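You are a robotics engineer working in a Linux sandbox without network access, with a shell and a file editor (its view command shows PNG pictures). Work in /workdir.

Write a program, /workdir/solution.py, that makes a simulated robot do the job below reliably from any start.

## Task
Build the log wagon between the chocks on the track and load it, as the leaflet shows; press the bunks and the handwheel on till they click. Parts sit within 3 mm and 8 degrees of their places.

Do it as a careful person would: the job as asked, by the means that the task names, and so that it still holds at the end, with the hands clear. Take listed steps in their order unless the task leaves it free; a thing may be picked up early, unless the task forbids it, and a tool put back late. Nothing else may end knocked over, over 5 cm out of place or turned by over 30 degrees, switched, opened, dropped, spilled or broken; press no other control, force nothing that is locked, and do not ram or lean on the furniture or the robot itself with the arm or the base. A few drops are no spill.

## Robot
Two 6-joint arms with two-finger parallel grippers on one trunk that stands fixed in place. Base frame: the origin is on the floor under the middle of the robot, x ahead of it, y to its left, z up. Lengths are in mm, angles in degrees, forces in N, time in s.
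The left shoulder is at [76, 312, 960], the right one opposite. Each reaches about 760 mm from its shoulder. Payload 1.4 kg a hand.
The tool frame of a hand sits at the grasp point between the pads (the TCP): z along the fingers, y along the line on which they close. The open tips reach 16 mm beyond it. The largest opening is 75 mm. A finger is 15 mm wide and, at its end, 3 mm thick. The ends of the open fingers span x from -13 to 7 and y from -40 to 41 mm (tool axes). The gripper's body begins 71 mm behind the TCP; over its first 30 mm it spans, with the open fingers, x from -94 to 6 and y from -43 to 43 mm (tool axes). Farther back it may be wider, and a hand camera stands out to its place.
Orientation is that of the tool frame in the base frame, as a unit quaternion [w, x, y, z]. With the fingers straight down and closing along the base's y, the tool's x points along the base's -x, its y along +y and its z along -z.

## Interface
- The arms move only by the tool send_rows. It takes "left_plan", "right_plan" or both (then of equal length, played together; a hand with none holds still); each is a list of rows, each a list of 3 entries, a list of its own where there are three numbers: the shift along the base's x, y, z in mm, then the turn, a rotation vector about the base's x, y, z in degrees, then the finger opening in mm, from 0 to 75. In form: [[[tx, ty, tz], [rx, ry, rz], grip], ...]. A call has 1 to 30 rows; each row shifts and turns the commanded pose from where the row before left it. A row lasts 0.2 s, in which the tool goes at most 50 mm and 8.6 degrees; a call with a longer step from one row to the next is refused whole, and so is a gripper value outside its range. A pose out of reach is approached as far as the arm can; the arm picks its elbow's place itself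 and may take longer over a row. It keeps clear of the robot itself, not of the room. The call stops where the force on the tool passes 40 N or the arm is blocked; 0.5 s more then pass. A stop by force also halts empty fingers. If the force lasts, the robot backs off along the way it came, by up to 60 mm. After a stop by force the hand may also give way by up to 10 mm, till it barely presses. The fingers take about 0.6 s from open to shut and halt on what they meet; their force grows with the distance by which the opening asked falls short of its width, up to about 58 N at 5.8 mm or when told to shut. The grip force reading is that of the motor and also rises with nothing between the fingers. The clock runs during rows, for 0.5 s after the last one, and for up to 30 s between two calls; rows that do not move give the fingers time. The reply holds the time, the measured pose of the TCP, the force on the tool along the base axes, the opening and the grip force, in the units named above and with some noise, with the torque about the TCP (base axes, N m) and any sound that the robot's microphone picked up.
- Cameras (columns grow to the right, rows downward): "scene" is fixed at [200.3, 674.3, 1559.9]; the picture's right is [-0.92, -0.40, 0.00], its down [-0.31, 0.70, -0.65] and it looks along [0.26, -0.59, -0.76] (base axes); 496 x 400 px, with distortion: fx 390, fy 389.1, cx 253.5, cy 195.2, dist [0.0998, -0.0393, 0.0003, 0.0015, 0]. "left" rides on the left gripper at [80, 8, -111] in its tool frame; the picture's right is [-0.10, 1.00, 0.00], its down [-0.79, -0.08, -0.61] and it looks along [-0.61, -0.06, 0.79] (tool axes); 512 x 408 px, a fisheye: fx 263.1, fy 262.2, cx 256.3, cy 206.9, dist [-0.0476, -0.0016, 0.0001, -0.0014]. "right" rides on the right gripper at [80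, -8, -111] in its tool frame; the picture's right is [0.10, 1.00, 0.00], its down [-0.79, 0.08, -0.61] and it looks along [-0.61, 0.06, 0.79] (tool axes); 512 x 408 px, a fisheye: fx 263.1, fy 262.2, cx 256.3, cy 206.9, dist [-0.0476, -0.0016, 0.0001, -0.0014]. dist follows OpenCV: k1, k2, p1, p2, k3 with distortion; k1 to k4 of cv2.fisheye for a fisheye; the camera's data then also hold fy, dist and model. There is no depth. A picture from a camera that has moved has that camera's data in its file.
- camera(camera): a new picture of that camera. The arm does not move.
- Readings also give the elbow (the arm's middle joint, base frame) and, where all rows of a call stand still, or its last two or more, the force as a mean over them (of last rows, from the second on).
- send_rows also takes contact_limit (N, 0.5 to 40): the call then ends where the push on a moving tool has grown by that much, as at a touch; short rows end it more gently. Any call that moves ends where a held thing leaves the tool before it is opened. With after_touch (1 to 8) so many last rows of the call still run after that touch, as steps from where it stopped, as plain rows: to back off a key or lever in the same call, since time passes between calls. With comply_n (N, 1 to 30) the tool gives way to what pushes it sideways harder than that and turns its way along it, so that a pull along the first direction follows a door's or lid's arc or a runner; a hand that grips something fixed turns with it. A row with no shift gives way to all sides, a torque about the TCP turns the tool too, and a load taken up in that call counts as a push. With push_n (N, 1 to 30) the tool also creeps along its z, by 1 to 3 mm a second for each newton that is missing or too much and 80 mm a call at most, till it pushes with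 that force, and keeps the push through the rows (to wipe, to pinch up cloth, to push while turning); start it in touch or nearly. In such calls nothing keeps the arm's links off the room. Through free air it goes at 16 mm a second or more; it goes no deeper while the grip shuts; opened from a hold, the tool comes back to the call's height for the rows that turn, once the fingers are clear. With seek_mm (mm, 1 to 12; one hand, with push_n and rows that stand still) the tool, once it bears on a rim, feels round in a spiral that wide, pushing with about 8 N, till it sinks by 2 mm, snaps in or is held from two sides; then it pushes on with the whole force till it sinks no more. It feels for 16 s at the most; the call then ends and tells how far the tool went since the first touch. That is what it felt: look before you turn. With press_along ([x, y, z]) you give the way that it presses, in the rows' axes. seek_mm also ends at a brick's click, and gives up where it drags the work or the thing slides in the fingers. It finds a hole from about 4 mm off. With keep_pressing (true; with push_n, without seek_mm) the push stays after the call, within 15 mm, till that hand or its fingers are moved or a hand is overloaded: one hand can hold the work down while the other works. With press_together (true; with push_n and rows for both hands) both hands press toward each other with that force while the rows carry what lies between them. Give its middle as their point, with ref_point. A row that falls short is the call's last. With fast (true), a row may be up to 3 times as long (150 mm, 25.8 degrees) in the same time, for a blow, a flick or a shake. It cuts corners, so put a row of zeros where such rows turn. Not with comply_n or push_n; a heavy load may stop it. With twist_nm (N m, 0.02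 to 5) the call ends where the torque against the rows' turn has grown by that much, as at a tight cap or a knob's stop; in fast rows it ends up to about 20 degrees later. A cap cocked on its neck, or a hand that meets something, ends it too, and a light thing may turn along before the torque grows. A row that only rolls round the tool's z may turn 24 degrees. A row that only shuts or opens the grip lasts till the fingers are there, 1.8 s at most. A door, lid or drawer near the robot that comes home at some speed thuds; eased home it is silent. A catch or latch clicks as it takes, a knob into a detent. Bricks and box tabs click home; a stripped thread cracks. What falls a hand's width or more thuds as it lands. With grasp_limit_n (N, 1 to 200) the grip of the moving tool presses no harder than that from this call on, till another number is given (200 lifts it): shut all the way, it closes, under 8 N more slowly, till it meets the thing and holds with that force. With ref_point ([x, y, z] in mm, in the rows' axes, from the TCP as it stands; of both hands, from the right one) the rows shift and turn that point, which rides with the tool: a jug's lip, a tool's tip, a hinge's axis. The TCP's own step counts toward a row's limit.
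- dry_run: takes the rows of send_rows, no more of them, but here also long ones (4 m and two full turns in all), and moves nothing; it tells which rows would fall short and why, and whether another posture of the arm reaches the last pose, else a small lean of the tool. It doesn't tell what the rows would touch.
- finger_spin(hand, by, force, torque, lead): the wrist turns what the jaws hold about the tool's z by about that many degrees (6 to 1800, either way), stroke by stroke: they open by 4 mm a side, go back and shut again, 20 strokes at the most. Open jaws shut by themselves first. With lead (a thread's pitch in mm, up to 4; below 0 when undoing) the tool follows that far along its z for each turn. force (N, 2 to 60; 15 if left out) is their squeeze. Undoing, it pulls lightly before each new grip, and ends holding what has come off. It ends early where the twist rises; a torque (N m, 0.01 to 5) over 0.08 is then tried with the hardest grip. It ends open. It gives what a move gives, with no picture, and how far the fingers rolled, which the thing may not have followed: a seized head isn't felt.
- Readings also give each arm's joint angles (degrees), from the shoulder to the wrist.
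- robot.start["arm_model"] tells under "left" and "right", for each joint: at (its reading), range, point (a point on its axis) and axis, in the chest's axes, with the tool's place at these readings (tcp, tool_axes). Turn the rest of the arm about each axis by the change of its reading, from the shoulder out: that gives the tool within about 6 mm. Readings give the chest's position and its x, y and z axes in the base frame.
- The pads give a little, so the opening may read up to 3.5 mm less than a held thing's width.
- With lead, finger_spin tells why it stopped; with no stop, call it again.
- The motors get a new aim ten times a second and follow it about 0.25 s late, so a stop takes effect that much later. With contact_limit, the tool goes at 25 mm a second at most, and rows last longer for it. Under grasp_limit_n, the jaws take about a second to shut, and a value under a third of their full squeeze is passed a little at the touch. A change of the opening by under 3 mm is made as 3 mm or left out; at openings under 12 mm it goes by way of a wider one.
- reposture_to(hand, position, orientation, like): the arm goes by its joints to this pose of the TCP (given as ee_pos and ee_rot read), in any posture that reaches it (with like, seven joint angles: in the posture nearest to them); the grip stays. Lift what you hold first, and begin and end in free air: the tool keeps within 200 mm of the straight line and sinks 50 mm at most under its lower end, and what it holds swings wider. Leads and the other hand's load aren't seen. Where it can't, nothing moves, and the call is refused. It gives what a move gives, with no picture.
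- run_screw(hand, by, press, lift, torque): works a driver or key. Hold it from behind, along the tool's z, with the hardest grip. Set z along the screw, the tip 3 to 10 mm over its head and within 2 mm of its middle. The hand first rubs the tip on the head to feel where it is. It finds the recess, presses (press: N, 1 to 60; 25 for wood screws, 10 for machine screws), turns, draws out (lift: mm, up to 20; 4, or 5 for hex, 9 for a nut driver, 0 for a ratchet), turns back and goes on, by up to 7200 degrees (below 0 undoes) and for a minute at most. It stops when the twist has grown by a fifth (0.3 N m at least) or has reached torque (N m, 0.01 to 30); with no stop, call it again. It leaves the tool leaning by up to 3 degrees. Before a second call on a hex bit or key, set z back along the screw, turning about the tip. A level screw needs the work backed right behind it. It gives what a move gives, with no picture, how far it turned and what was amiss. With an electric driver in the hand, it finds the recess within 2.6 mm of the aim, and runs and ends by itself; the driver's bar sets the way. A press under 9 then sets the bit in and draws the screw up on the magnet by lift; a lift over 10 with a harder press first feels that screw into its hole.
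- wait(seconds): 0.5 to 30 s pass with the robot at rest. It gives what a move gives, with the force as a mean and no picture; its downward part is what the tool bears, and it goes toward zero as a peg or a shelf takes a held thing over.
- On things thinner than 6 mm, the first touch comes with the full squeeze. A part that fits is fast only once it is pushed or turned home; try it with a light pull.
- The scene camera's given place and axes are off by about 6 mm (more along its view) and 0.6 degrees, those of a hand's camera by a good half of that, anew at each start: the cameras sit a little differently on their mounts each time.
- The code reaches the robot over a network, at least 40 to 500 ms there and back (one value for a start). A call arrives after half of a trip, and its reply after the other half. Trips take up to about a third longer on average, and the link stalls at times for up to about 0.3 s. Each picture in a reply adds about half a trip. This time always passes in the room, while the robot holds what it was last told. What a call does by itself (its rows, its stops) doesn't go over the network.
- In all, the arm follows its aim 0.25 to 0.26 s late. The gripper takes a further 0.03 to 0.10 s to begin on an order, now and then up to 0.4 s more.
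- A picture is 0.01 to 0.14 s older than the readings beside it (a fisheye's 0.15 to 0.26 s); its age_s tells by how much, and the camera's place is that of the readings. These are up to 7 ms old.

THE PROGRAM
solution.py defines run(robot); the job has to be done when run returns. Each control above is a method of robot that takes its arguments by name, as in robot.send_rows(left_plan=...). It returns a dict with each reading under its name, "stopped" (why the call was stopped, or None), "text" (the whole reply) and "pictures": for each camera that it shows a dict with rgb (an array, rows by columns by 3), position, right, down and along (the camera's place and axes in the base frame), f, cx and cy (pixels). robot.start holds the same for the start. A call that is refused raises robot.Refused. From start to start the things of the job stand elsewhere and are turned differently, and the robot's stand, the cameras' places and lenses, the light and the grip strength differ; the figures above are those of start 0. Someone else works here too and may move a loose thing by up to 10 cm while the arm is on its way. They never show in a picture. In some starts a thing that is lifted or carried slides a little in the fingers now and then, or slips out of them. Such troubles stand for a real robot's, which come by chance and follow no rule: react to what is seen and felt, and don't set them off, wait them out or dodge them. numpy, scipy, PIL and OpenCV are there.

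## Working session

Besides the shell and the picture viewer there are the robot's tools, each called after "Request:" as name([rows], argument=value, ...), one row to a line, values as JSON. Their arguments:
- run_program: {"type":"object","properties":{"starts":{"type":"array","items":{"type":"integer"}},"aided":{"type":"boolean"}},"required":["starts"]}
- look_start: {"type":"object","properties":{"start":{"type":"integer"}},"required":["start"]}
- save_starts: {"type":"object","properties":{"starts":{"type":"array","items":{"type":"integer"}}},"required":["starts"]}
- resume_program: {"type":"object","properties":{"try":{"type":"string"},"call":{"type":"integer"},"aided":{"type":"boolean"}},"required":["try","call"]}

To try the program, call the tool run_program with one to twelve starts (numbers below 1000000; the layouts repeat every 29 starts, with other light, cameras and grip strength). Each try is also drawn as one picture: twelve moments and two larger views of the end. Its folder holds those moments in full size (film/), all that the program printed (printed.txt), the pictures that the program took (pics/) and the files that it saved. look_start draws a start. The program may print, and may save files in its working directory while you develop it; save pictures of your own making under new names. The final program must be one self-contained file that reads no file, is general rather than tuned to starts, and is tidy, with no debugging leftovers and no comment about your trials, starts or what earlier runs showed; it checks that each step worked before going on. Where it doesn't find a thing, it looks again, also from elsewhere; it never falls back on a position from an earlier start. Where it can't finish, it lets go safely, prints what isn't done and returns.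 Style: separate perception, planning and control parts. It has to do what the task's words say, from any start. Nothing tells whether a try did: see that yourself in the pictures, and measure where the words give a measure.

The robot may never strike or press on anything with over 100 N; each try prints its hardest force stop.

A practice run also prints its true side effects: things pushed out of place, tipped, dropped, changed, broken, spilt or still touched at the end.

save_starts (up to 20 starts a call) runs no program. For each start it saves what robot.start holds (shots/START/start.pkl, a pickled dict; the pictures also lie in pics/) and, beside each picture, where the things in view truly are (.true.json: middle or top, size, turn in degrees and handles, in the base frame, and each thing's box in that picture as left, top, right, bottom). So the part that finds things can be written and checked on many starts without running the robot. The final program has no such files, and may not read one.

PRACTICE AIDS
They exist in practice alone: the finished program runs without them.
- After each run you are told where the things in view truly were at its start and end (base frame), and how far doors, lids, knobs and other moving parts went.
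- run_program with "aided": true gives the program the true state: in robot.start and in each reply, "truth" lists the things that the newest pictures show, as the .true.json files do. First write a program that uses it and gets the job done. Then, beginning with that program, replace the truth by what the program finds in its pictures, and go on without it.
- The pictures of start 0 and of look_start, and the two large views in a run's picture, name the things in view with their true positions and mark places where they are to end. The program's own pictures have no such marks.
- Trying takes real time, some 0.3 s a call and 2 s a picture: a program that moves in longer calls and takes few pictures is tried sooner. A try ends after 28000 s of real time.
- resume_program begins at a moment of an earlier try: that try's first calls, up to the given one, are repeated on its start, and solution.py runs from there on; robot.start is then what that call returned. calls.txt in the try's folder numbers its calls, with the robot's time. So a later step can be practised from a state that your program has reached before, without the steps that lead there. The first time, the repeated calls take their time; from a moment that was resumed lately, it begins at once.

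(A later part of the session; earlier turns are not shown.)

```bash
cd /workdir; cat src/50_hand* src/60_worker*
```

```text
# ======================================================================================================
# Control: driving one arm
# ======================================================================================================

class Trouble(Exception):
    """A step did not work."""


class Link:
    """The robot, with its latest readings."""

    def __init__(self, robot):
        self.robot, self.reading, self.clicks = robot, robot.start, 0

    def call(self, name, **arguments):
        try:
            reply = getattr(self.robot, name)(**arguments)
        except self.robot.Refused as refusal:
            raise Trouble(f"{name} was refused: {refusal}") from refusal
        if "left_ee_pos" in reply:
            self.reading = reply
        heard = reply["text"].partition("heard:")[2].partition("\n")[0]
        self.clicks += "snap" in heard or "click" in heard
        return reply


class Hand:
    """Moves an arm to true poses.

    A joint follows its motor with some play, and the motor trails its aim by its friction, so each joint
    is led by both. The aims are kept with a slow offset in them; a quicker one fades as the arm moves."""

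    PLAY = np.array([0.15, 0.055, 0.0, 0.0, 0.11, 0.06])
    TRAIL = np.array([0.08, 0.28, 0.13, 0.58, 0.6, 0.58])

    def __init__(self, link, side):
        self.link, self.side = link, side
        self.arm = Arm(link.reading, side)
        self.kinematics, self.calibration = self.arm.kinematics, self.arm.calibration
        self.aim, self.wander, self.last_joints = self.motors, np.zeros(6), self.motors
        self.asked_opening = min(self.opening, 75.0)
        self.held, self.carrier = None, None
        picture = link.reading["pictures"][side]
        self.lens, self.mount_known = Lens(picture), False
        self.nominal_mount = self.calibration.mount = inverse(self.read) @ View(picture, self.lens, self.opening).pose

    @property
    def motors(self):
        return self.kinematics.solve(read_pose(self.link.reading, self.side))

    @property
    def joints(self):
        motors = self.motors
        self.last_joints = np.clip(self.last_joints, motors - self.PLAY, motors + self.PLAY)
        return self.last_joints

    @property
    def read(self):
        return self.kinematics.forward(self.joints)

    @property
    def tool(self):
        return self.calibration.tool(self.read)

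    pose = tool

    @property
    def solids(self):
        return self.arm.solids(self.posture, self.opening)

    @property
    def load(self):
        return None if self.held is None else apply(self.held.own, self.held.kind.shape.skin)

    @property
    def posture(self):
        return self.arm.solve(self.tool)

    @property
    def opening(self):
        return self.link.reading[self.side + "_opening"]

    @property
    def grips(self):
        """Whether the fingers are shut on something."""
        return self.asked_opening == 0 and self.opening > 1.5

    @property
    def force(self):
        return np.array(self.link.reading[self.side + "_wrist_force"])

    def joints_for(self, tool):
        return self.kinematics.solve(self.calibration.reading_for(tool))

    def rows(self, aims):
        """Rows that take the commanded pose through these joint angles."""
        poses, rows = self.kinematics.forward(np.array([self.aim, *aims])), []
        for a, b in zip(poses, poses[1:]):
            count = int((np.array(gap(a, b)) / (45, 8.2)).max()) + 1
            step = difference(b, a) / count
            rows += [[step[:3].tolist(), np.degrees(step[3:]).tolist(), self.asked_opening]] * count
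        return rows

    def send(self, rows, **options):
        return self.link.call("send_rows", **{self.side + "_plan": rows}, **options)

    def move(self, rows):
        reply = self.send(rows)
        if reply["stopped"] or "out of reach" in reply["text"]:
            self.forget_aim()
            raise Trouble(f"the {self.side} arm was stopped: {reply['stopped'] or 'out of reach'}")

    def still(self, count=1):
        return [[[0.0] * 3, [0.0] * 3, self.asked_opening]] * count

    def forget_aim(self):
        self.aim, self.wander = self.motors, np.zeros(6)

    def follow(self, path, learn=True):
        """Leads the joints through a list of angles."""
        path, before, first_motors, slack = np.array(path), self.joints, self.motors, self.PLAY + self.TRAIL
        lead, aims = np.clip(self.aim + self.wander - before, -slack, slack), []
        for q, step in zip(path, np.diff(path, axis=0, prepend=before[None])):
            share = np.clip(np.abs(step) / (0.3 * slack), 0, 1)
            lead = share * np.sign(step) * slack + (1 - share) * lead
            aims.append(q + lead)
        points = self.kinematics.forward(np.array([self.aim + self.wander, *aims]))[:, :3, 3]
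        length = np.linalg.norm(np.diff(points, axis=0), axis=1).sum()
        self.wander = self.wander * np.exp(-length / 9)
        low, high = self.kinematics.limits.T
        low = np.maximum(low + 0.5, [-999, -999, self.kinematics.straight + 3, -999, -999, -999])
        aims = np.clip(aims - self.wander, low, high - 0.5)
        rows = self.rows(aims) + self.still()
        for first in range(0, len(rows), 30):
            self.move(rows[first:first + 30])
        self.aim = aims[-1]
        for q in path:
            self.last_joints = np.where(np.abs(q - path[-1]) > 1.5 * slack, q, self.last_joints)
        if learn:
            self._learn_aim(first_motors, lead, length)

    def _learn_aim(self, before, lead, length):
        """A motor that has moved tells where its aim lies; one that stuck, that it lies near."""
        now, believed = self.motors, self.aim + self.wander
        slid = (np.abs(now - before) > 0.04) & ((length < 30) | (np.abs(lead) > 0.8 * self.TRAIL))
        way = np.sign(now - before if length < 30 else lead)
        surprise = np.where(slid, now + way * self.TRAIL, np.clip(believed, now - self.TRAIL, now + self.TRAIL)) - believed
        size = gap(self.kinematics.forward(believed + surprise), self.kinematics.forward(believed))[0]
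        lasting = max(np.interp(length, (20, 150), (0.15, 0.6)), np.interp(size, (2, 6), (0.15, 0.8)))
        self.aim = self.aim + lasting * surprise
        self.wander = self.wander + (1 - lasting) * np.array([0.6, 0.3, 0.6, 0.1, 0, 0]) * surprise

    def swing(self, route):
        """Goes through true postures by the joints, gently when it carries something."""
        q, stride = self.posture, (14, 5) if self.held else (32, 6.2)
        error = self.joints - q
        final = self.joints_for(self.arm.forward(route[-1])) - route[-1]
        path = []
        for goal in route:
            count = int(np.abs(goal - q).max() / 6) + 1
            while np.abs(goal - q).max() > 0.01:
                leg = np.linspace(q, goal, count + 1)
                poses = self.kinematics.forward(leg)
                if (np.array([gap(a, b) for a, b in zip(poses, poses[1:])]) < stride).all():
                    path += list(leg[1:])
                    break
                count += 1 + count // 5
            q = goal
        if len(path) > 1:
            path.insert(-1, 0.7 * path[-1] + 0.3 * path[-2])
        if path:
            self.follow(np.array(path) + np.linspace(error, final, len(path) + 1)[1:])

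    def line(self, tool, step=12.0, learn=True):
        """Goes straight to a true pose."""
        first, last = self.read, self.calibration.reading_for(tool)
        length, angle = gap(last, first)
        count = int(max(length / step, angle / 4)) + 1
        poses = [nudged(first, difference(last, first) * (k + 1) / count) for k in range(count)]
        self.follow(self.kinematics.solve(np.array(poses)), learn)

    def shift(self, step):
        """Shifts the commanded pose, with no lead."""
        self.move([[np.array(step).tolist(), [0.0] * 3, self.asked_opening]] + self.still())
        self.aim = self.kinematics.solve(shifted(self.kinematics.forward(self.aim), step))

    def press(self, force, **options):
        """Presses straight down."""
        self.send(self.still(3 if "seek_mm" in options else 12), push_n=force, press_along=[0, 0, -1], **options)
        self.forget_aim()

    def wipe(self, shift, force):
        """Presses down lightly and goes along a level shift."""
        count = int(np.linalg.norm(shift) / 6) + 1
        rows = self.still(6) + [[(shift / count).tolist(), [0.0] * 3, self.asked_opening]] * count
        self.send(rows + self.still(2), push_n=force, press_along=[0, 0, -1])
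        self.forget_aim()

    def ease(self):
        """Takes the strain off after pressing."""
        self.send(self.still(10), push_n=1.5, press_along=[0, 0, -1])
        self.forget_aim()

    def steer(self, aside):
        """A small step of the command that takes a point of the tool towards a level shift."""
        out = (self.tool[:3, 3] - self.arm.base) * [1, 1, 0]
        sweep = np.radians(np.cross(self.kinematics.axes[0], out))
        swing = aside @ unit(sweep)
        idle = np.sign(swing) * self.PLAY[0] - (self.motors - self.joints)[0]
        return 0.45 * aside / max(np.linalg.norm(aside) / 2.5, 1) + 0.6 * idle * sweep * (abs(swing) > 0.35)

    def glide(self, point, goal, pace=1.0, push=4.0):
        """Comes down steadily until a point of the tool is at the goal's height, steering it to the goal.

        Gives the height left, if the hand is held up though it is led lower by push."""
        led = height = (apply(self.tool, point) - goal)[2]
        while height > 0.3 and height - led < push + 5 * (self.force[2] < 1.5):
            step = min(pace, height + 0.3)
            self.shift(self.steer((goal - apply(self.tool, point)) * [1, 1, 0]) - step * EZ)
            height = (apply(self.tool, point) - goal)[2]
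            led = min(led - step + 0.08, height)
        return height

    def set_opening(self, opening, force=None):
        self.asked_opening = float(np.clip(opening, 0, 75))
        self.send(self.still(2), **({"grasp_limit_n": force} if force else {}))
        return self.opening
# ======================================================================================================
# Control: looking and moving with both arms
# ======================================================================================================

ARMS_APART = 26.0


class Worker:
    """Both hands, in the scene that they see."""

    def __init__(self, robot):
        self.link, self.scene = Link(robot), Scene()
        self.left, self.right = self.hands = [Hand(self.link, side) for side in ("left", "right")]

    def other(self, hand):
        return self.right if hand is self.left else self.left

    def obstacles(self, hand, *but):
        return self.scene.room + self.scene.solids(hand.held, *but) + self.other(hand).solids.grown(ARMS_APART)

    def snap(self, hand):
        """A new picture, taken at rest and placed by the mat's grid."""
        for _ in range(3):
            view = View(self.link.call("camera", camera=hand.side)["pictures"][hand.side], hand.lens, hand.opening)
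            if gap(view.pose, hand.kinematics.forward(hand.motors) @ hand.nominal_mount)[0] < 4:
                break
            self.link.call("wait", seconds=0.5)
        view.read, view.screens = hand.read, self.other(hand).solids
        if not hand.mount_known:
            mount = measure_mount([view], hand.nominal_mount)
            if mount is not None:
                hand.calibration.mount, hand.mount_known = mount, True
        view.mount = hand.calibration.mount
        self.scene.origin = register(view, *hand.calibration.expect(view.read), self.scene.origin)
        self.scene.views.append(view)
        return view

    def look(self, hands, spreads=None, expected=None):
        """Takes a picture with each hand and fits the given things anew. Gives those that should show but don't."""
        views = {hand: self.snap(hand) for hand in hands}
        shots = list(views.values())
        for hand, view in views.items():
            if hand.held:
                hand.held.carrier, hand.held.own = view, inverse(view.mount) @ hand.held.own
        if min(view.share for view in shots) < 0.8 or not spreads:
            self.scene.adjust({}, shots)
        priors, missing = {}, []
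        for thing, spread in (spreads or {}).items():
            axes = thing.carrier.tool[:3, :3] if thing.carrier in shots else np.eye(3)
            eyes = self.scene.witnesses(thing, shots)
            for spread in [KEPT] * (eyes < 2 and thing.measured) + [IN_HAND, SLID] if spread is IN_HAND else [spread]:
                fit, prior = self.scene.follow(thing, shots, spread, axes, (expected or {}).get(thing, ()))
                if fit.support > LOOKS[thing.kind].least - 0.1 * (spread is not KEPT):
                    thing.pose, priors[thing] = fit.pose, prior
                    thing.measured = spread is KEPT or eyes > 1
                    break
            else:
                missing += [thing] * (eyes > 0)
        self.fits = self.scene.adjust(priors, shots) if priors else {}
        for hand, view in views.items():
            hand.calibration.learn(view.read, view.pose, view.covariance)
            if hand.held:
                hand.held.carrier, hand.held.own = hand, view.mount @ hand.held.own
        return missing

    def see(self, hands, spreads, expected=None):
        """As look, but each of the things has to show."""
        missing = self.look(hands, spreads, expected)
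        for thing in missing:
            thing.doubted = True
        if missing:
            raise Trouble(f"the {missing[0].kind.name} is not where it was")

    def go(self, hand, posture):
        route = plan_path(hand.arm, hand.posture, posture, hand.opening, self.obstacles(hand), hand.load)
        if route is None:
            raise Trouble(f"no free way for the {hand.side} arm")
        hand.swing(route)

    def park(self, hand):
        posture = parked(hand.arm, self.scene.room)
        if np.abs(hand.posture - posture).max() > 6:
            self.go(hand, posture)

    def face(self, hand, target, distance, elevation, azimuths=(0,), extra=Solids(), fault=None):
        """Brings the hand's camera to see a point; tells whether it could."""
        obstacles = self.obstacles(hand)
        postures = plan_views(hand.arm, np.array(target, float), hand.opening, obstacles + extra, distance, elevation, azimuths, fault)
        for posture in itertools.islice(postures, 8):
            route = plan_path(hand.arm, hand.posture, posture, hand.opening, obstacles, hand.load, roundabout=False)
            if route:
                hand.swing(route)
                return True
        return False

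    def take(self, hand, thing, hold, force=200):
        """Grasps a thing and lifts it clear."""
        grip = inverse(thing.pose) @ hold.tool

        def tool_at(height):
            tool = thing.pose @ grip
            return shifted(tool, way_out(tool) * height)

        hand.set_opening(hold.opening)
        self.go(hand, hand.arm.solve(tool_at(HOVER)))
        self.see([hand], {thing: RESTING})
        hand.line(tool_at(16), 4)
        hand.line(tool_at(5), 3)
        self.see([hand], {thing: RESTING})
        hand.glide(PAD, apply(tool_at(0), PAD), 1.5)
        opening = hand.set_opening(0, force)
        if not (hand.grips if hold.grip.rough else -4.0 < opening - hold.grip.width < 1.0):
            thing.doubted = True
            raise Trouble(f"the fingers shut to {opening:.0f} mm on the {thing.kind.name}")
        thing.mount_on(hand)
        thing.own[1, 3] -= apply(thing.own, apply(grip, PAD))[1]
        hand.held, thing.measured = thing, False
        hand.line(shifted(hand.tool, (thing.kind.depth + 16) * EZ), learn=False)
        if not hold.grip.rough:
            self.see([hand], {thing: IN_HAND})

    def let_go(self, hand, opening, carrier=None):
        hand.held.mount_on(carrier)
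        hand.held = None
        hand.set_opening(opening, 200)
        hand.line(shifted(hand.tool, way_out(hand.tool) * HOVER), 6, learn=False)

    def set_down(self, hand, stage):
        """Sets the held part down on the mat."""
        part = hand.held
        hold = plan_release(hand.arm, part, hand.opening + 1.5, stage.released, self.scene.room + self.scene.solids(part))
        if hold is None:
            raise Trouble(f"the {part.kind.name} can't be set down with this grip")
        part.own = inverse(hold.tool) @ stage.released
        self.go(hand, hand.arm.solve(shifted(hold.tool, 24 * EZ)))
        self.look([hand], {part: IN_HAND})
        hand.line(shifted(stage.released, 6 * EZ) @ inverse(part.own), 3)
        self.look([hand], {part: IN_HAND})
        hand.glide(apply(part.own, part.kind.centre), apply(stage.released, part.kind.centre) - 0.5 * EZ, 1.3, 3)
        self.let_go(hand, hold.opening)
        part.pose = shifted(stage.settled, (part.centre - apply(stage.settled, part.kind.centre)) * [1, 1, 0])
        part.doubted = bool(self.look([hand], {part: RESTING}))

    def withdraw(self, hand):
        """Takes a hand up from what it was at when its work broke off."""
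        part = hand.held
        if part and not hand.grips:
            hand.held, part.doubted = None, True
            part.mount_on(None)
            part.pose = flat_pose(*part.centre[:2], MAT_Z) @ part.kind.lying(part.pose[:3, :3])
        elif hand.grips and not part:
            hand.set_opening(hand.opening + 10)
        if hand.arm.clearance(hand.posture[None], hand.opening, self.obstacles(hand), hand.load)[0] < 10:
            hand.line(shifted(hand.tool, HOVER * (EZ if hand.held else way_out(hand.tool))), 6, learn=False)

    def put_away(self, hand):
        stage = plan_putting_away(hand.arm, hand.held, hand.opening + 1.5, self.scene)
        if stage is None:
            raise Trouble(f"there is no room to set the {hand.held.kind.name} down")
        self.park(self.other(hand))
        self.set_down(hand, stage)

    def touch(self, hand, touch, thing):
        """Stands the shut fingertips on a thing."""
        point = apply(inverse(thing.pose) @ touch.tool, touch.tip)

        def tool_at(height):
            return shifted(touch.tool, apply(thing.pose, point) - apply(touch.tool, touch.tip) + height * EZ)

        hand.set_opening(0, 200)
        self.go(hand, hand.arm.solve(tool_at(18)))
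        self.see([hand], {thing: SEATED if thing.kind is FRAME else RESTING})
        hand.line(tool_at(7), 3)
        self.look([hand])
        hand.line(tool_at(1), 2)

    def drag(self, hand, part, drag):
        self.touch(hand, drag.touch, part)
        hand.wipe(drag.shift, 2.0)
        hand.line(shifted(hand.tool, 24 * EZ), 6, learn=False)
        part.pose, part.doubted = shifted(part.pose, drag.shift), True
```

```bash
cd /workdir; cat src/61_search* src/62_place* src/70_job*
```

```text
# ======================================================================================================
# Control: looking for things
# ======================================================================================================

class Searcher(Worker):
    """Takes the cameras to where things may be, till it has found them."""

    KIT = {FRAME_BOARD: 1, FRAME: 1, STAKE: 4, COUPLER: 2, HANDWHEEL: 1, LOG_BOARD: 1, LOG: 3, BUNK: 2, WHEELSET: 2}
    # Where things are sought first, as corners of a region about the track's middle.
    LEFT, RIGHT = ((-240, 130), (300, 420)), ((-240, -470), (150, -100))
    TABLE = ((-250, -520), (320, 520))

    def survey(self):
        """Finds the track, the leaflet behind it and the kit on both sides."""
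        scene = self.scene
        self.glance()
        if not self.gather(TRACK, 1, np.array([(330, -150), (700, 280)])):
            raise Trouble("the track was not found")
        track = scene.of(TRACK)[0]
        track.pose = TRACK.nearest(track.pose, flat_pose(0, 0, 0, -90))
        scene.map_wall()
        if not self.gather(LEAFLET, 1, self.region(((190, -200), (290, 80)))):
            raise Trouble("the leaflet was not found")
        scene.headroom = 88
        self.scan(self.region(((-160, 0), (-140, 0))), ((0, 65),), 2)
        scene.map_mat()
        for corners, ways, kinds in ((self.LEFT, ((0, 68), (-55, 52), (55, 52)), list(self.KIT)[:5]),
                                     (self.RIGHT, ((35, 62), (-40, 60)), list(self.KIT)[5:])):
            scene.views.clear()
            self.scan(self.region(corners), ways)
            for kind in kinds:
                hints = [board.pose @ hole for board in scene.of(FRAME_BOARD) for hole in stake_holes() if kind is STAKE]
                self.gather(kind, self.KIT[kind], self.region(corners), hints)
        scene.headroom = 0
        scene.views.clear()

    def glance(self):
        """First pictures from high up, from which each arm learns how it truly stands."""
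        for hand, spots in ((self.left, ((390, 200, 0, 5), (400, 90, -15, 10), (430, 330, 10, 25))),
                            (self.right, ((390, -130, 10, 5), (400, -20, 20, 10), (420, -260, 0, 20)))):
            if hand is self.right:
                hand.calibration.share_origin(self.left.calibration)
            for x, y, yaw, lean in spots:
                self.go(hand, hand.arm.solve(pose((x, y, 900), about(EZ, yaw) @ about(EY, -lean) @ DOWN)))
                self.look([hand])
            self.park(hand)

    def region(self, corners):
        return self.scene.of(TRACK)[0].pose[:2, 3] + corners

    def scan(self, corners, ways, hands=1, distance=240):
        """Takes pictures of a region with the nearest hands, from each (azimuth, elevation)."""
        counts = np.maximum(np.round(np.ptp(corners, axis=0) / 200), 1)
        spots = np.array(list(itertools.product(*(low + (high - low) * (np.arange(count) + 0.5) / count
                                                  for low, high, count in zip(*corners, counts)))))
        away = np.array([np.linalg.norm(spots - hand.arm.base[:2], axis=1) for hand in self.hands])
        for hand, own, other in zip(self.hands, away, away[::-1]):
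            for spot in spots[(own <= other) | (own < 640) & (hands > 1)]:
                self.park(self.other(hand))
                for azimuth, elevation in ways:
                    if self.face(hand, (*spot, 755), distance, elevation, (azimuth,)):
                        self.look([hand])

    def seek(self, kind, count, corners, hints=(), top=MAT_Z + 12, but=()):
        """The poses of up to so many things of a kind; it looks again from elsewhere if need be."""
        found = []
        for ways in (((-30, 75), (60, 45)), ((20, 50), (-70, 45)), None):
            others = self.scene.solids(*but) + union(kind.shape.body.at(t) for t in found)
            more, doubtful = find(kind, list(self.scene.views), (*corners[0], MAT_Z),
                                  (*corners[1], MAT_Z if kind in LANDMARKS else top), count - len(found), others, hints)
            found, hints = found + more, ()
            if len(found) == count or ways is None:
                return found
            for spot in doubtful[:2]:
                self.scan(np.array([spot[:2]] * 2), ways, 1, 280 if kind in LANDMARKS else 170)
            if not doubtful or ways[0][0] > 0:
                self.scan(corners, ways[:1])

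    def gather(self, kind, count, corners, hints=()):
        """Adds things of a kind to the scene; tells whether there were so many."""
        found = self.seek(kind, count, corners, hints)
        self.scene.things += [Thing(kind, t) for t in found]
        return len(found) == count

    def search(self, kind, lost=None):
        """The pose of a missing thing: round where it was last, or else anywhere on the table; or None."""
        scene, table = self.scene, self.region(self.TABLE)
        wagon = self.region(((-60, -150), (60, 150)))
        regions = [lost.centre[:2] + np.array([[-reach], [reach]]) for reach in (125, 230) if lost]
        regions += [self.region(corners) for corners in (self.LEFT, self.RIGHT, ((-240, -140), (150, 160)))]
        scene.headroom = 60
        try:
            for k, corners in enumerate(np.clip(regions, *table)):
                scene.views.clear()
                near = bool(lost) and k == 0
                self.scan(corners, ((0, 70), (-55, 50), (55, 50)) if near else ((-35, 62), (35, 62)), 1 + near)
                top = MAT_Z + (105 if ((corners[0] < wagon[1]) & (corners[1] > wagon[0])).all() else 30)
                for t in self.seek(kind, 1, corners, top=top, but=[lost] * bool(lost)):
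                    return t
        finally:
            scene.headroom = 0
        return None
# ======================================================================================================
# Control: putting a part in its place
# ======================================================================================================

class Fitting:
    """Puts the part that a hand holds in a place, while the other hand watches."""

    OFFSETS = ((0, 0), (0, 0), (0.9, 0), (-0.9, 0), (0, 0.9), (0, -0.9))

    def __init__(self, worker, hand, place):
        self.worker, self.scene, self.hand, self.place = worker, worker.scene, hand, place
        self.part, self.helper, self.eyes = hand.held, worker.other(hand), [hand]
        self.depth, self.hold, self.turned, self.clicks = place.kind.depth, None, np.eye(4), worker.link.clicks

    def run(self):
        self.bring()
        for offset in self.OFFSETS:
            self.align(np.r_[offset, 0])
            if self.enter(np.r_[offset, 0]):
                break
            self.hand.line(self.tool_at(self.depth + 16), 4, learn=False)
        else:
            raise Trouble(f"the {self.place.name} does not go in")
        self.place.part = self.part
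        self.worker.let_go(self.hand, self.hold.opening, self.place.below.part)
        self.worker.see(self.eyes, {self.part: LET_GO} | self.bearers(), {self.part: [self.place.kind.nearest(self.place.over(), self.part.pose)]} | self.rockings())

    def goal(self, height):
        return self.place.over(height) @ self.turned

    def tool_at(self, height):
        return self.goal(height) @ inverse(self.part.own)

    def bearers(self):
        """The parts under the place, with how far each may have moved."""
        return {thing: SEATED for thing in self.scene.things
                if self.place.below.part.rides_on(thing) and thing.kind not in LANDMARKS}

    def rockings(self):
        """How the frame may stand while a part bears on it beyond its wheels."""
        below, x = self.place.below, self.place.own[0, 3]
        if abs(x) <= AXLE_X or below.kind is not FRAME:
            return {}
        axle = pose((np.sign(x) * AXLE_X, 0, SEAT_Z))
        return {below.part: [below.over() @ axle @ spun(EY, np.sign(x) * angle) @ inverse(axle) for angle in (0, 1.5, 3, 4.5, 6)]}

    def see(self):
        self.worker.see(self.eyes, {self.part: IN_HAND} | self.bearers(), self.rockings())

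    def bring(self):
        """Carries the part to above its place, and brings the other camera to where it sees the work."""
        hand, part, goal = self.hand, self.part, self.place.over()
        self.hold = plan_release(hand.arm, part, hand.opening + 1.5, goal, self.scene.room + self.scene.solids(part), True)
        if self.hold is None:
            raise Trouble(f"the {self.place.name} can't be put in with this grip")
        self.turned = inverse(goal) @ self.hold.tool @ part.own
        self.worker.go(hand, hand.arm.solve(self.tool_at(self.place.entry)))
        working = union(hand.arm.solids(hand.arm.solve(self.tool_at(height)), hand.opening + 16)
                        for height in (0, self.place.entry + 12))
        point = apply(self.place.over(self.depth / 2), part.kind.centre)
        own_sight = unit(point - apply(self.hold.tool, hand.arm.mount[:3, 3]))
        screens = hand.arm.solids(hand.arm.solve(self.hold.tool), hand.opening) + self.scene.solids(part)
        screens, marks = screens.near(point, 200), apply(self.place.over(self.depth / 2), part.kind.shape.skin[:24])

        def fault(eye):
            return 9 * screens.hides(marks, eye).mean() ** 2 + 5 * (unit(point - eye) @ own_sight) ** 2

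        if self.worker.face(self.helper, point, 190, 35, range(-60, 61, 20), working.grown(ARMS_APART) + part.solids, fault):
            self.eyes.append(self.helper)
        self.see()

    def align(self, offset):
        """Brings the part to just above where it enters, by what the cameras see."""
        hand = self.hand
        for attempt in range(4):
            if attempt or self.place.entry > self.depth + 20:
                hand.line(self.tool_at(self.depth + 17), 4)
            hand.line(self.tool_at(self.depth + 8), 2.5)
            self.see()
            for height in (4.5, 1.5):
                goal = shifted(self.goal(self.depth + height), offset)
                hand.glide(self.part.own[:3, 3], goal[:3, 3])
            if np.linalg.norm((self.part.pose - goal)[:2, 3]) < 0.8 and gap(self.part.pose, goal)[1] < 1.5:
                break

    def lower(self, height, offset):
        """Lets the part down to a height, or till it is held up; gives the height at which it shows."""
        self.hand.glide(self.part.own[:3, 3], self.goal(height)[:3, 3] + offset, 0.9, 3)
        self.see()
        return self.place.miss(self.part)[0][2]

    def enter(self, offset):
        """Lets the part down into its place; tells whether it went in."""
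        if self.lower(self.depth - 4, offset) > self.depth - 2:
            return False
        return self.lower(0, np.zeros(3)) < 0.5 * self.depth


class Pressing(Fitting):
    """Puts in a part that has to be pressed till it clicks."""

    def enter(self, offset):
        self.lower(self.depth - 4, offset)
        if not self.clicked and np.linalg.norm(self.place.miss(self.part)[0][:2]) < 2.5:
            self.press()
            if not self.clicked:
                self.see()
        self.place.clicked = self.clicked or np.abs(self.place.miss(self.part)[0]).max() < 0.8
        return self.place.clicked

    @property
    def clicked(self):
        return self.worker.link.clicks > self.clicks

    def press(self):
        self.hand.press(25, seek_mm=3)
        for force in (30, 30):
            if not self.clicked:
                self.hand.press(force)
        self.hand.ease()


class SteadiedPressing(Pressing):
    """Presses a part on beyond the wheels, while the other hand keeps the wagon from tipping."""

    SPOTS = ((-22, 0, DECK_Z), (-52, 0, DECK_Z + 14))

    def press(self):
        helper, frame, watching = self.helper, self.place.below.part, self.helper.posture
        touches = (plan_touch(helper.arm, apply(frame.pose, spot), self.worker.obstacles(helper)) for spot in self.SPOTS)
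        touch = min(filter(None, touches), key=lambda touch: touch.cost, default=None)
        if touch is None:
            raise Trouble("the other hand can't hold the wagon down")
        self.worker.touch(helper, touch, frame)
        try:
            helper.press(25, keep_pressing=True)
            super().press()
        finally:
            helper.ease()
            helper.line(shifted(helper.tool, HOVER * EZ), 6, learn=False)
            self.worker.go(helper, watching)
# ======================================================================================================
# Control: the job
# ======================================================================================================

FITTINGS = {BUNK: Pressing, HANDWHEEL: SteadiedPressing}


class Job(Searcher):
    """Fills the wagon's places one after the other, and makes good what goes wrong on the way."""

    def __init__(self, robot):
        super().__init__(robot)
        self.places, self.tried, self.refit = [], [], False

    def build(self):
        self.survey()
        self.places = wagon_places(self.scene.of(TRACK)[0])
        self.fill()

    def fill(self):
        efforts = collections.Counter()
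        while max(efforts.values(), default=0) < 16:
            place = self.next_place()
            efforts[place] += 1
            try:
                if any(thing.doubted and not self.holder(thing) for thing in self.scene.things):
                    self.clear_doubts()
                elif place:
                    self.work_on(place)
                elif self.review():
                    return
            except Trouble as trouble:
                print(f"{place.name if place else 'last look'}: {trouble}")
                self.break_off()

    def break_off(self):
        for hand in self.hands:
            with contextlib.suppress(Trouble):
                self.withdraw(hand)

    def finish(self):
        """Leaves the hands empty and clear of the wagon."""
        self.break_off()
        for hand in self.hands:
            with contextlib.suppress(Trouble):
                if hand.held:
                    self.put_away(hand)
                self.park(hand)

    def holder(self, thing):
        return next((hand for hand in self.hands if hand.held is thing), None)

    def loose(self, kind):
        return [thing for thing in self.scene.of(kind) if not any(place.part is thing and place.done for place in self.places)]

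    def next_place(self):
        """The first place that lacks its part. A part that has come to lie in an empty place counts as put in."""
        for place in self.places:
            for part in self.loose(place.kind) if place.below.part and not place.done and place.kind not in FITTINGS else ():
                if place.holds(part) and not self.holder(part):
                    place.part = part
                    part.mount_on(place.below.part)
        return next((place for place in self.places if not place.done), None)

    def clear_doubts(self):
        """Finds the things again that were not where they had been."""
        for thing in self.scene.things:
            if thing.doubted and not self.holder(thing):
                found = self.search(thing.kind, thing)
                thing.doubted = False
                if found is not None and not any(place.part is thing and place.clicked for place in self.places):
                    thing.pose = thing.kind.nearest(found, thing.pose)

    def plan(self, place):
        """The part to move next for a place, and how."""
        arms = [hand.arm for hand in self.hands]
        fitters = [self.right.arm] if place.kind is HANDWHEEL else arms
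        parts = self.loose(place.kind)
        routes = [Route(arms, fitters, part, part.kind, place.over(), self.scene, self.tried) for part in parts]
        best, limit = None, np.inf
        for route in routes:
            transfer = route.direct(limit)
            if transfer:
                best, limit = (route.part, transfer), transfer.cost
        limit -= DETOUR
        for route in routes:
            transfer = route.staged(limit)
            if transfer:
                best, limit = (route.part, transfer), transfer.cost - 2
        rough = (Route(arms, [], part, as_it_lies(part), None, self.scene, self.tried) for part in parts)
        for route in itertools.chain(routes, rough) if best is None else ():
            transfer = route.nearer()
            if transfer:
                return route.part, transfer
        return best

    def work_on(self, place):
        """Takes one step towards filling a place."""
        hand = next((hand for hand in self.hands if hand.held), None)
        if hand and self.refit and hand.held.kind is place.kind:
            self.refit = False
            return self.fit(hand, place)
        if hand:
            return self.put_away(hand)
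        if not self.loose(place.kind):
            found = self.search(place.kind)
            if found is None:
                raise Trouble(f"no {place.kind.name} was found")
            return self.scene.things.append(Thing(place.kind, found))
        plan = self.plan(place)
        if plan:
            return self.carry_out(place, *plan)
        self.drag_nearer(place.kind)

    def drag_nearer(self, kind):
        """Drags a part that no hand can grasp where it lies."""
        options = [(plan_drag(hand.arm, part, self.scene), hand, part) for hand in self.hands for part in self.loose(kind)]
        options = [option for option in options if option[0]]
        if not options:
            raise Trouble(f"there is no way to take a {kind.name}")
        drag, hand, part = min(options, key=lambda option: option[0].cost)
        self.park(self.other(hand))
        self.drag(hand, part, drag)

    def carry_out(self, place, part, transfer):
        hand = self.left if transfer.arm is self.left.arm else self.right
        self.park(self.other(hand))
        self.tried.append(transfer.take.tool)
        self.take(hand, part, transfer.take)
        self.tried[-1] = transfer.put.tool
        if transfer.stage:
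            self.set_down(hand, transfer.stage)
            part.doubted |= transfer.take.grip.rough
        else:
            self.refit = True
            self.fit(hand, place)
        if transfer.stage or place.done:
            self.refit = False
            self.tried.pop()

    def fit(self, hand, place):
        FITTINGS.get(place.kind, Fitting)(self, hand, place).run()

    def review(self):
        """Looks over both ends of the wagon; tells whether all is still in its place."""
        frame = self.scene.of(FRAME)[0]
        for side in SIDES:
            point = apply(frame.pose, (75 * side, 0, 65))
            for hand in self.hands:
                self.park(hand)
            eyes = [hand for hand in self.hands if self.face(hand, point, 200, 42, range(-40, 41, 20))]
            parts = [part for part in self.scene.of(COUPLER, HANDWHEEL, STAKE, LOG) if np.linalg.norm(part.centre - point) < 90]
            if eyes:
                self.see(eyes, dict.fromkeys([frame, *parts], SEATED))
        return self.next_place() is None


def run(robot):
    job = Job(robot)
    try:
        job.build()
    except Trouble as trouble:
        print(trouble)
    finally:
        job.finish()
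    undone = [place.name for place in job.places if not place.done]
    if job.places and not undone:
        print("The wagon is built and loaded.")
    else:
        print("Not done:", ", ".join(undone) or "the whole wagon")
```

```bash
cd /workdir; cat src/20_parts* src/24_scene*
```

```text
# ======================================================================================================
# The kit: shapes of the things, and their places on the wagon
# ======================================================================================================

BOARD_Z = 8.0
AXLE_X = 52.0
AXLE_Z = 42.0
SEAT_Z = 9.5
DECK_Z = 41.0
STAFF = (98.0, -26.0)


def both_ways(half):
    return -half, half


def track_shape():
    parts = [box(both_ways(140), both_ways(55), (0, 10.5))]
    parts += [box(28.1 * (k - 4.5) + np.array([-6, 6]), both_ways(46), (9, 14)) for k in range(10)]
    for side in SIDES:
        rail = 24 * side + np.array([-1.4, 1.4])
        parts.append(box(both_ways(140), rail, (13, 26)))
        parts += [box(a * AXLE_X + b * np.array([14.3, 19]), rail, (25, 32)) for a in SIDES for b in SIDES]
    return Shape(union(parts), 5.0)


def frame_shape():
    parts = [box(both_ways(93), both_ways(7), (29.5, DECK_Z)), cylinder((*STAFF, 40), (*STAFF, 70.8), 2.5)]
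    for s in SIDES:
        parts += [box(both_ways(93), (30 * s, 38 * s), (29.5, DECK_Z)), box((92.2 * s, 104 * s), both_ways(38), (22.6, DECK_Z)),
                  box((43 * s, 61 * s), both_ways(31), (29.5, DECK_Z)), box((48.1 * s, 55.9 * s), both_ways(11.9), (40, 49)),
                  box((100 * s, 124 * s), both_ways(10), (18.6, 22)), box((110.2 * s, 117.8 * s), both_ways(3.8), (21, 29))]
        for r in SIDES:
            parts.append(box((41 * s, 63 * s), (30 * r, 37 * r), (SEAT_Z + 3, 30)))
            parts += [box(AXLE_X * s + k * np.array([3.5, 11]), (30 * r, 37 * r), (0, 14)) for k in SIDES]
    return Shape(union(parts), 3.5)


def wheelset_shape():
    parts = [cylinder((0, -38, 0), (0, 38, 0), 3)]
    for s in SIDES:
        parts += [cylinder((0, a * s, 0), (0, b * s, 0), r) for a, b, r in ((20.3, 21.2, 18), (21, 27.6, 16))]
    return Shape(union(parts), 3.0, rings=[((0, 27.9 * s, 0), 13.2, s * EY) for s in SIDES])


def coupler_shape():
    return Shape(union([box((-19.7, -2.8), both_ways(8.85), (0, 9.6)), box((-4, 8), both_ways(3.9), (0.2, 8.2)),
                        box((7.4, 12.4), both_ways(7.65), (0.3, 11.8)), box((12, 19.8), (2.5, 7.65), (0.3, 11.8)),
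                        box((16.8, 19.8), (-2.5, 3.5), (0.3, 11.8))]), 1.8)


def handwheel_shape():
    hub = cylinder((0, 0, 0), (0, 0, 10.5), 4.8) + cylinder((0, 0, 11), (0, 0, 13), 3.6)
    return Shape(hub + cylinder((0, 0, 9.9), (0, 0, 12), 12.5), 2.0, rings=[((0, 0, 12), 10.1, EZ)])


def bunk_shape():
    holes = [((0, 35 * s, 14), 3.15, EZ) for s in SIDES]
    return Shape(box(both_ways(8.9), both_ways(43.9), (0, 14)), 3.0, rings=holes)


def stake_shape():
    return Shape(cylinder((0, 0, 9.2), (0, 0, 60), 3.7) + cylinder((0, 0, 0.3), (0, 0, 10), 2.85), 2.0)


def log_shape():
    return Shape(cylinder((-75, 0, 0), (75, 0, 0), 15), 4.0)


def frame_board_shape():
    return Shape(box(both_ways(90), both_ways(145), (0, BOARD_Z)) + box((39.6, 57.5), (-138, 5), (7, 20)), 6.0)


def stake_holes():
    return [pose((48.4, y, 12)) for y in (-122, -85, -48, -11)]


def log_board_shape():
    return Shape(box(both_ways(110), both_ways(145), (0, BOARD_Z)), 6.0)


def leaflet_shape():
    lean = pose((-97, 0, 0), about(EY, 27.5))
    return Shape(box((0, 150), both_ways(210), (0, 297)).at(lean), 9.0, box((0, 0.8), both_ways(210), (0, 297)).at(lean))


PAD = np.array([0.5, 0.0, 10.5])
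Grip = collections.namedtuple("Grip", "pose width cost fitting rough", defaults=[False])
Rest = collections.namedtuple("Rest", "released settled")


def grips(width, closing, down, points, leans, both_hands=False, fitting=True, cost=0.0):
    """Ways to hold a part, with the middle of the pads at each point; the first is the best.

    A lean turns the hand about the line on which it closes, its camera going down. Only a fitting grip
    serves to put the part in its place."""
    found = []
    for sign, (rank, point), lean in itertools.product(SIDES if both_hands else (1,), enumerate(points), leans):
        y = sign * np.array(closing, float)
        rot = np.array([np.cross(y, down), y, down]).T @ about(EY, -lean)
        found.append(Grip(pose(point - rot @ PAD, rot), width, cost + 0.25 * rank + ((lean - 10) / 28) ** 2, fitting))
    return found


def turnings(axis, step, flip=None):
    spins = [spun(axis, angle) for angle in range(0, 360, step)]
    return spins if flip is None else spins + [spun(flip, 180) @ spin for spin in spins]


UPRIGHT = [(EX, 0, 0)]


def topplings(axis):
    """A block stands upright, or is let go at a tilt about an axis and falls onto the nearest side."""
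    return UPRIGHT + [(axis, settled + 32 * side, settled) for settled in (0, 90, -90) for side in SIDES]


class Kind:
    """A kind of part: its shape, the turns that leave it the same, how to hold it and lay it, and how deep it goes in.

    One with a pivot also goes in a little tilted about that line along its x, which lets the arm reach farther."""

    def __init__(self, name, shape, symmetries=(np.eye(4),), ways=(), depth=0.0, centre=(0, 0, 0), axis=None,
                 rests=UPRIGHT, pivot=None):
        self.name, self.shape, self.depth, self.centre, self.axis = name, shape, depth, np.array(centre, float), axis
        self.symmetries, self.grips = np.array(symmetries), list(ways)
        self.tilts = {} if pivot is None else {
            angle: pose(pivot * EZ) @ spun(EX, angle) @ pose(-pivot * EZ) for angle in (-7, -5, -3, 3, 5, 7)}
        self.radius = np.linalg.norm(shape.hull - self.centre, axis=1).max()
        self.rests = [Rest(self.lying(about(line, released), 3 * (released != settled)), self.lying(about(line, settled)))
                      for line, released, settled in rests]

    def lying(self, rot, height=0.0):
        """The pose in which it has its middle over the origin and its lowest point at a height."""
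        return pose((*-(rot @ self.centre)[:2], height - (self.shape.hull @ rot[2]).min()), rot)

    def nearest(self, t, goal):
        """Of the poses that look like t, the one that is turned least from the goal."""
        alike = t @ self.symmetries
        best = alike[(alike[:, :3, :3] * goal[:3, :3]).sum((1, 2)).argmax()]
        if self.axis is None:
            return best
        return best @ spun(self.axis, np.degrees(rotvec(best[:3, :3].T @ goal[:3, :3]) @ self.axis))


LEANS = (*range(-40, 40, 10), *range(35, 66, 5))
TRACK = Kind("track", track_shape(), turnings(EZ, 180))
LEAFLET = Kind("leaflet", leaflet_shape(), centre=(-90, 0, 15))
FRAME_BOARD = Kind("frame board", frame_board_shape())
LOG_BOARD = Kind("log board", log_board_shape(), turnings(EZ, 180))
LANDMARKS = (TRACK, FRAME_BOARD, LOG_BOARD, LEAFLET)
WHEELSET = Kind("wheelset", wheelset_shape(), turnings(EY, 10, EZ),
                grips(6, EX, -EZ, [(0, y, 0) for y in (0, 4, -4, 8, -8)], range(0, 56, 5)), 8, axis=EY)
FRAME = Kind("frame", frame_shape(), ways=grips(14, EY, -EZ, [(x, 0, 35) for x in (0, 14, -14)], LEANS, True),
             depth=14, centre=(0, 0, 35.5), pivot=14)
COUPLER = Kind("coupler", coupler_shape(), depth=7, centre=(0, 0, 6), rests=topplings(EX), pivot=1,
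               ways=grips(17.6, EY, -EZ, [(x, 0, z) for z in (7.3, 8.5, 9.7) for x in (-9, -6)], LEANS, True)
               + grips(39.4, EX, -EZ, [(0, 2.5, z) for z in (7.5, 9.7)], LEANS, True, False, 1.0)
               + grips(39.4, EX, EY, [(0, 0, 5)], LEANS[:8], True, False, 1.0)
               + grips(39.4, EX, -EY, [(0, 3, 5)], LEANS[:8], True, False, 1.0)
               + grips(39.4, EX, EZ, [(0, 2.5, 3)], LEANS[:8], True, False, 1.0))
BUNK = Kind("bunk", bunk_shape(), turnings(EZ, 180), depth=8, centre=(0, 0, 7), rests=topplings(EY),
            ways=grips(18, EX, -EZ, [(0, y, z) for y in (0, 12, -12) for z in (8.5, 10.5)], LEANS)
            + grips(14, EZ, EX, [(x, y, 7) for x in (-5, -2) for y in (0, 22, -22)], LEANS[2:7], True, False, 1.0)
            + grips(18, EX, EZ, [(0, y, z) for z in (2.5, 5) for y in (0, 22, -22)], LEANS[2:7], False, False, 1.0))
HANDWHEEL = Kind("handwheel", handwheel_shape(), turnings(EZ, 10), depth=7, centre=(0, 0, 6.5), axis=EZ,
                 rests=UPRIGHT + [(EX, tilt, 52) for tilt in (60, 72, 84)],
                 ways=grips(25.5, EY, -EZ, [(0, 0, 9.5), (0, 0, 11)], LEANS)
                 + grips(25.5, EY, EZ, [(0, 0, 6), (0, 0, 4.6)], LEANS[:3] + LEANS[-7:], False, False, 1.0))
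STAKE = Kind("stake", stake_shape(), turnings(EZ, 10), depth=9, centre=(0, 0, 30), axis=EZ, rests=[(EX, 90, 90)],
             ways=grips(7.8, EY, -EZ, [(0, 0, 46), (0, 0, 53)], LEANS)
             + grips(7.8, EY, -EZ, [(-4.6, 0, 44)], range(55, 91, 5))
             + grips(7.8, EY, -EZ, [(4.6, 0, 44)], range(-55, -29, 5), cost=3.0)
             + grips(7.8, EY, EX, [(-4.4, 0, 34)], LEANS[2:9], True, False, 1.0))
LOG = Kind("log", log_shape(), turnings(EX, 10, EZ),
           grips(30, EY, -EZ, [(x, 0, z) for x in (0, 14, -14) for z in (0.5, 2.5)], range(-30, 51, 10)), 10, axis=EX)


class Thing:
    """A thing in the room. One that sits on another goes along with it."""

    def __init__(self, kind, t, carrier=None):
        self.kind, self.carrier, self.measured, self.doubted = kind, carrier, False, False
        self.pose = t

    @property
    def pose(self):
        return self.own if self.carrier is None else self.carrier.pose @ self.own

    @pose.setter
    def pose(self, t):
        self.own = t if self.carrier is None else inverse(self.carrier.pose) @ t

    @property
    def centre(self):
        return apply(self.pose, self.kind.centre)

    @property
    def solids(self):
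        return self.kind.shape.body.at(self.pose)

    def mount_on(self, carrier):
        t = self.pose
        self.carrier = carrier
        self.pose = t

    def rides_on(self, other):
        return self is other or isinstance(self.carrier, Thing) and self.carrier.rides_on(other)


class Place:
    """Where a part belongs, on the part in the place below. Its way there is straight down, or slants at first."""

    def __init__(self, name, kind, below, own, slant=(0, 0, 0), entry=20.0):
        self.name, self.kind, self.below, self.own, self.part = name, kind, below, own, None
        self.slant, self.entry, self.clicked = np.array(slant, float), kind.depth + entry, False

    def over(self, height=0.0):
        aside = self.slant * np.clip(height - self.kind.depth, 0, 22)
        return self.below.part.pose @ pose(height * EZ + aside) @ self.own

    def miss(self, part):
        """How far a part is from the place: a shift in the place's axes, and an angle."""
        t = self.kind.nearest(inverse(self.over()) @ part.pose, np.eye(4))
        return t[:3, 3], gap(t, np.eye(4))[1]

    def holds(self, part):
        shift, angle = self.miss(part)
        return np.linalg.norm(shift) < 2.6 and angle < 9

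    @property
    def done(self):
        return self.part is not None and (self.clicked or self.holds(self.part))


def wagon_places(track):
    """The places of the leaflet's steps, in their order; x runs along the track to the right, y away from the robot."""
    ground = Place("track", TRACK, None, track.pose)
    ground.part, ends = track, {"left": -1, "right": 1}
    wheelsets = [Place(f"{end} wheelset", WHEELSET, ground, pose((s * AXLE_X, 0, AXLE_Z))) for end, s in ends.items()]
    frame = Place("frame", FRAME, ground, pose((0, 0, AXLE_Z - SEAT_Z)))
    couplers = [Place(f"{end} coupler", COUPLER, frame, flat_pose(s * 125.5, 0, 22, 90 - 90 * s), (0.25 * s, 0, 0))
                for end, s in ends.items()]
    bunks = [Place(f"{end} bunk", BUNK, frame, pose((s * AXLE_X, 0, DECK_Z))) for end, s in ends.items()]
    handwheel = Place("handwheel", HANDWHEEL, frame, pose((*STAFF, 64)))
    stakes = [Place(f"{row} stake of the {bunk.name}", STAKE, bunk, pose((0, 35 * s, 4.3)))
              for row, s in (("far", 1), ("near", -1)) for bunk in bunks[::-1]]
    logs = [Place(f"{row} log", LOG, frame, pose((0, 15.4 * s, 70)), (0, -0.35 * s, 0), 48) for row, s in (("far", 1), ("near", -1))]
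    logs.append(Place("top log", LOG, frame, pose((0, 0, 95.7))))
    return [*wheelsets, frame, *couplers, *bunks, handwheel, *stakes, *logs]
# ======================================================================================================
# Perception: what is known of the room
# ======================================================================================================

FIXED = (0.15, 0.15, 0.15, 0.05, 0.05, 0.05)
RESTING = (3, 3, 0.7, 1.5, 1.5, 6)
SEATED = (1.0, 1.0, 0.5, 0.5, 0.5, 1.0)
IN_HAND = (2, 0.5, 2, 1.5, 5, 1.5)
KEPT = (0.4, 0.3, 0.4, 0.4, 0.6, 0.4)
SLID = (5, 0.5, 5, 2, 14, 2)
LET_GO = (2.5, 2.5, 2, 4, 4, 5)


class Scene:
    """The things, the latest views of them, and the parts of the room that the arms keep out of."""

    def __init__(self):
        self.things, self.views, self.origin = [], collections.deque(maxlen=16), None
        self.mat, self.headroom, self.wall = np.zeros((0, 3)), 108.0, -440.0

    @property
    def room(self):
        """The table with some headroom above it, the wall to its right, and all that may hold a leaflet not yet found."""
        room = box((150, 1500), (-1200, 1200), (600, MAT_Z + self.headroom)) + box((-500, 1500), (-1500, self.wall), (0, 1800))
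        return room if self.of(LEAFLET) else room + box((570, 1500), (-300, 330), (600, 1050))

    def of(self, *kinds):
        return [thing for thing in self.things if thing.kind in kinds]

    def solids(self, *but):
        """The solids of all things but these and what rides on them."""
        return union(thing.solids for thing in self.things if not any(thing.rides_on(other) for other in but))

    def screens(self, thing):
        return union(other.solids for other in self.things if other is not thing).near(thing.centre, 240)

    def witnesses(self, thing, views):
        """How many of the views show a fair part of a thing."""
        return sum(len(visible_lines(thing.kind.shape, thing.pose, view, self.screens(thing))[0]) > 15 for view in views)

    def bare_mat(self, xs, ys):
        """A grid of spots about the track's middle, and which of them the views show as bare mat."""
        x, y = self.of(TRACK)[0].pose[:2, 3]
        grid = np.stack(np.meshgrid(x + xs, y + ys, [MAT_Z]), -1)[:, :, 0]
        return grid, evidence(list(self.views), grid.reshape(-1, 3), "mat")[0].reshape(grid.shape[:2]) > 0.3

    def map_wall(self):
        """The wall stands just beyond where the mat is last seen."""
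        grid, bare = self.bare_mat(np.arange(-220, 200, 10), np.arange(-900, -300, 5))
        self.wall = grid[bare.mean(1) > 0.15, 0, 1].min(initial=self.wall + 12) - 12

    def map_mat(self):
        """Notes the spots before the track round which the views show bare mat."""
        grid, bare = self.bare_mat(np.arange(-300, -50, 10), np.arange(-220, 221, 10))
        self.mat = grid[ndimage.distance_transform_edt(np.pad(ndimage.binary_closing(bare), 1))[1:-1, 1:-1] >= 4]

    def free_spots(self, part, count=7):
        """Some spots of bare mat, well apart from all things but this one."""
        room = self.solids(part).distance(self.mat)
        spots = self.mat[room > min(0.6 * room.max(initial=0), 0.5 * part.kind.radius + 35)]
        return [spots.mean(0)[:2], *thinned(spots, count - 1)[:, :2]] if len(spots) else []

    def adjust(self, priors, views):
        """Fits the things and the views together, with the help of the landmarks that the views show."""
        landmarks = [thing for thing in self.of(*LANDMARKS)
                     if min(thing.solids.distance(np.array([view.pose[:3, 3] for view in views]))) < 260]
        priors = {thing: spread_prior(FIXED) for thing in landmarks} | priors
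        return adjust(priors, views, {thing: self.screens(thing) for thing in priors}) if priors else {}

    def follow(self, thing, views, spread, axes, expected=()):
        """The best fit of a thing near where it was. Where it may be expected, it is taken to be unless that fits worse."""
        prior, screens, first = spread_prior(spread, axes), self.screens(thing), thing.pose
        loose = np.array(spread) * [1, 1, 1, *[np.pi / 180] * 3] * (np.array(spread) >= [2, 2, 2, 4, 4, 4])
        guesses = [first, *slides(thing.kind, first, (0.1, 0.2, 0.35) if thing.kind is LOG and loose.any() else ())]
        guesses += [nudged(first, np.kron(np.eye(2), axes) @ (size * step)) for step in np.diag(loose) if step.any()
                    for size in (-2.5, -1, 1, 2.5)]

        def merit(fit):
            return fit.support - min(0.002 * difference(fit.pose, first) @ prior @ difference(fit.pose, first), 0.05)

        fit = best_fit(thing.kind.shape, guesses, views, prior, screens, merit)
        if len(expected) and (loose.any() or fit.support < 0.75):
            other = best_fit(thing.kind.shape, expected, views, spread_prior(SEATED), screens, lambda fit: fit.support)
            if other.support > fit.support - 0.08 * loose.any():
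                return other, spread_prior(SEATED)
        return fit, prior
```

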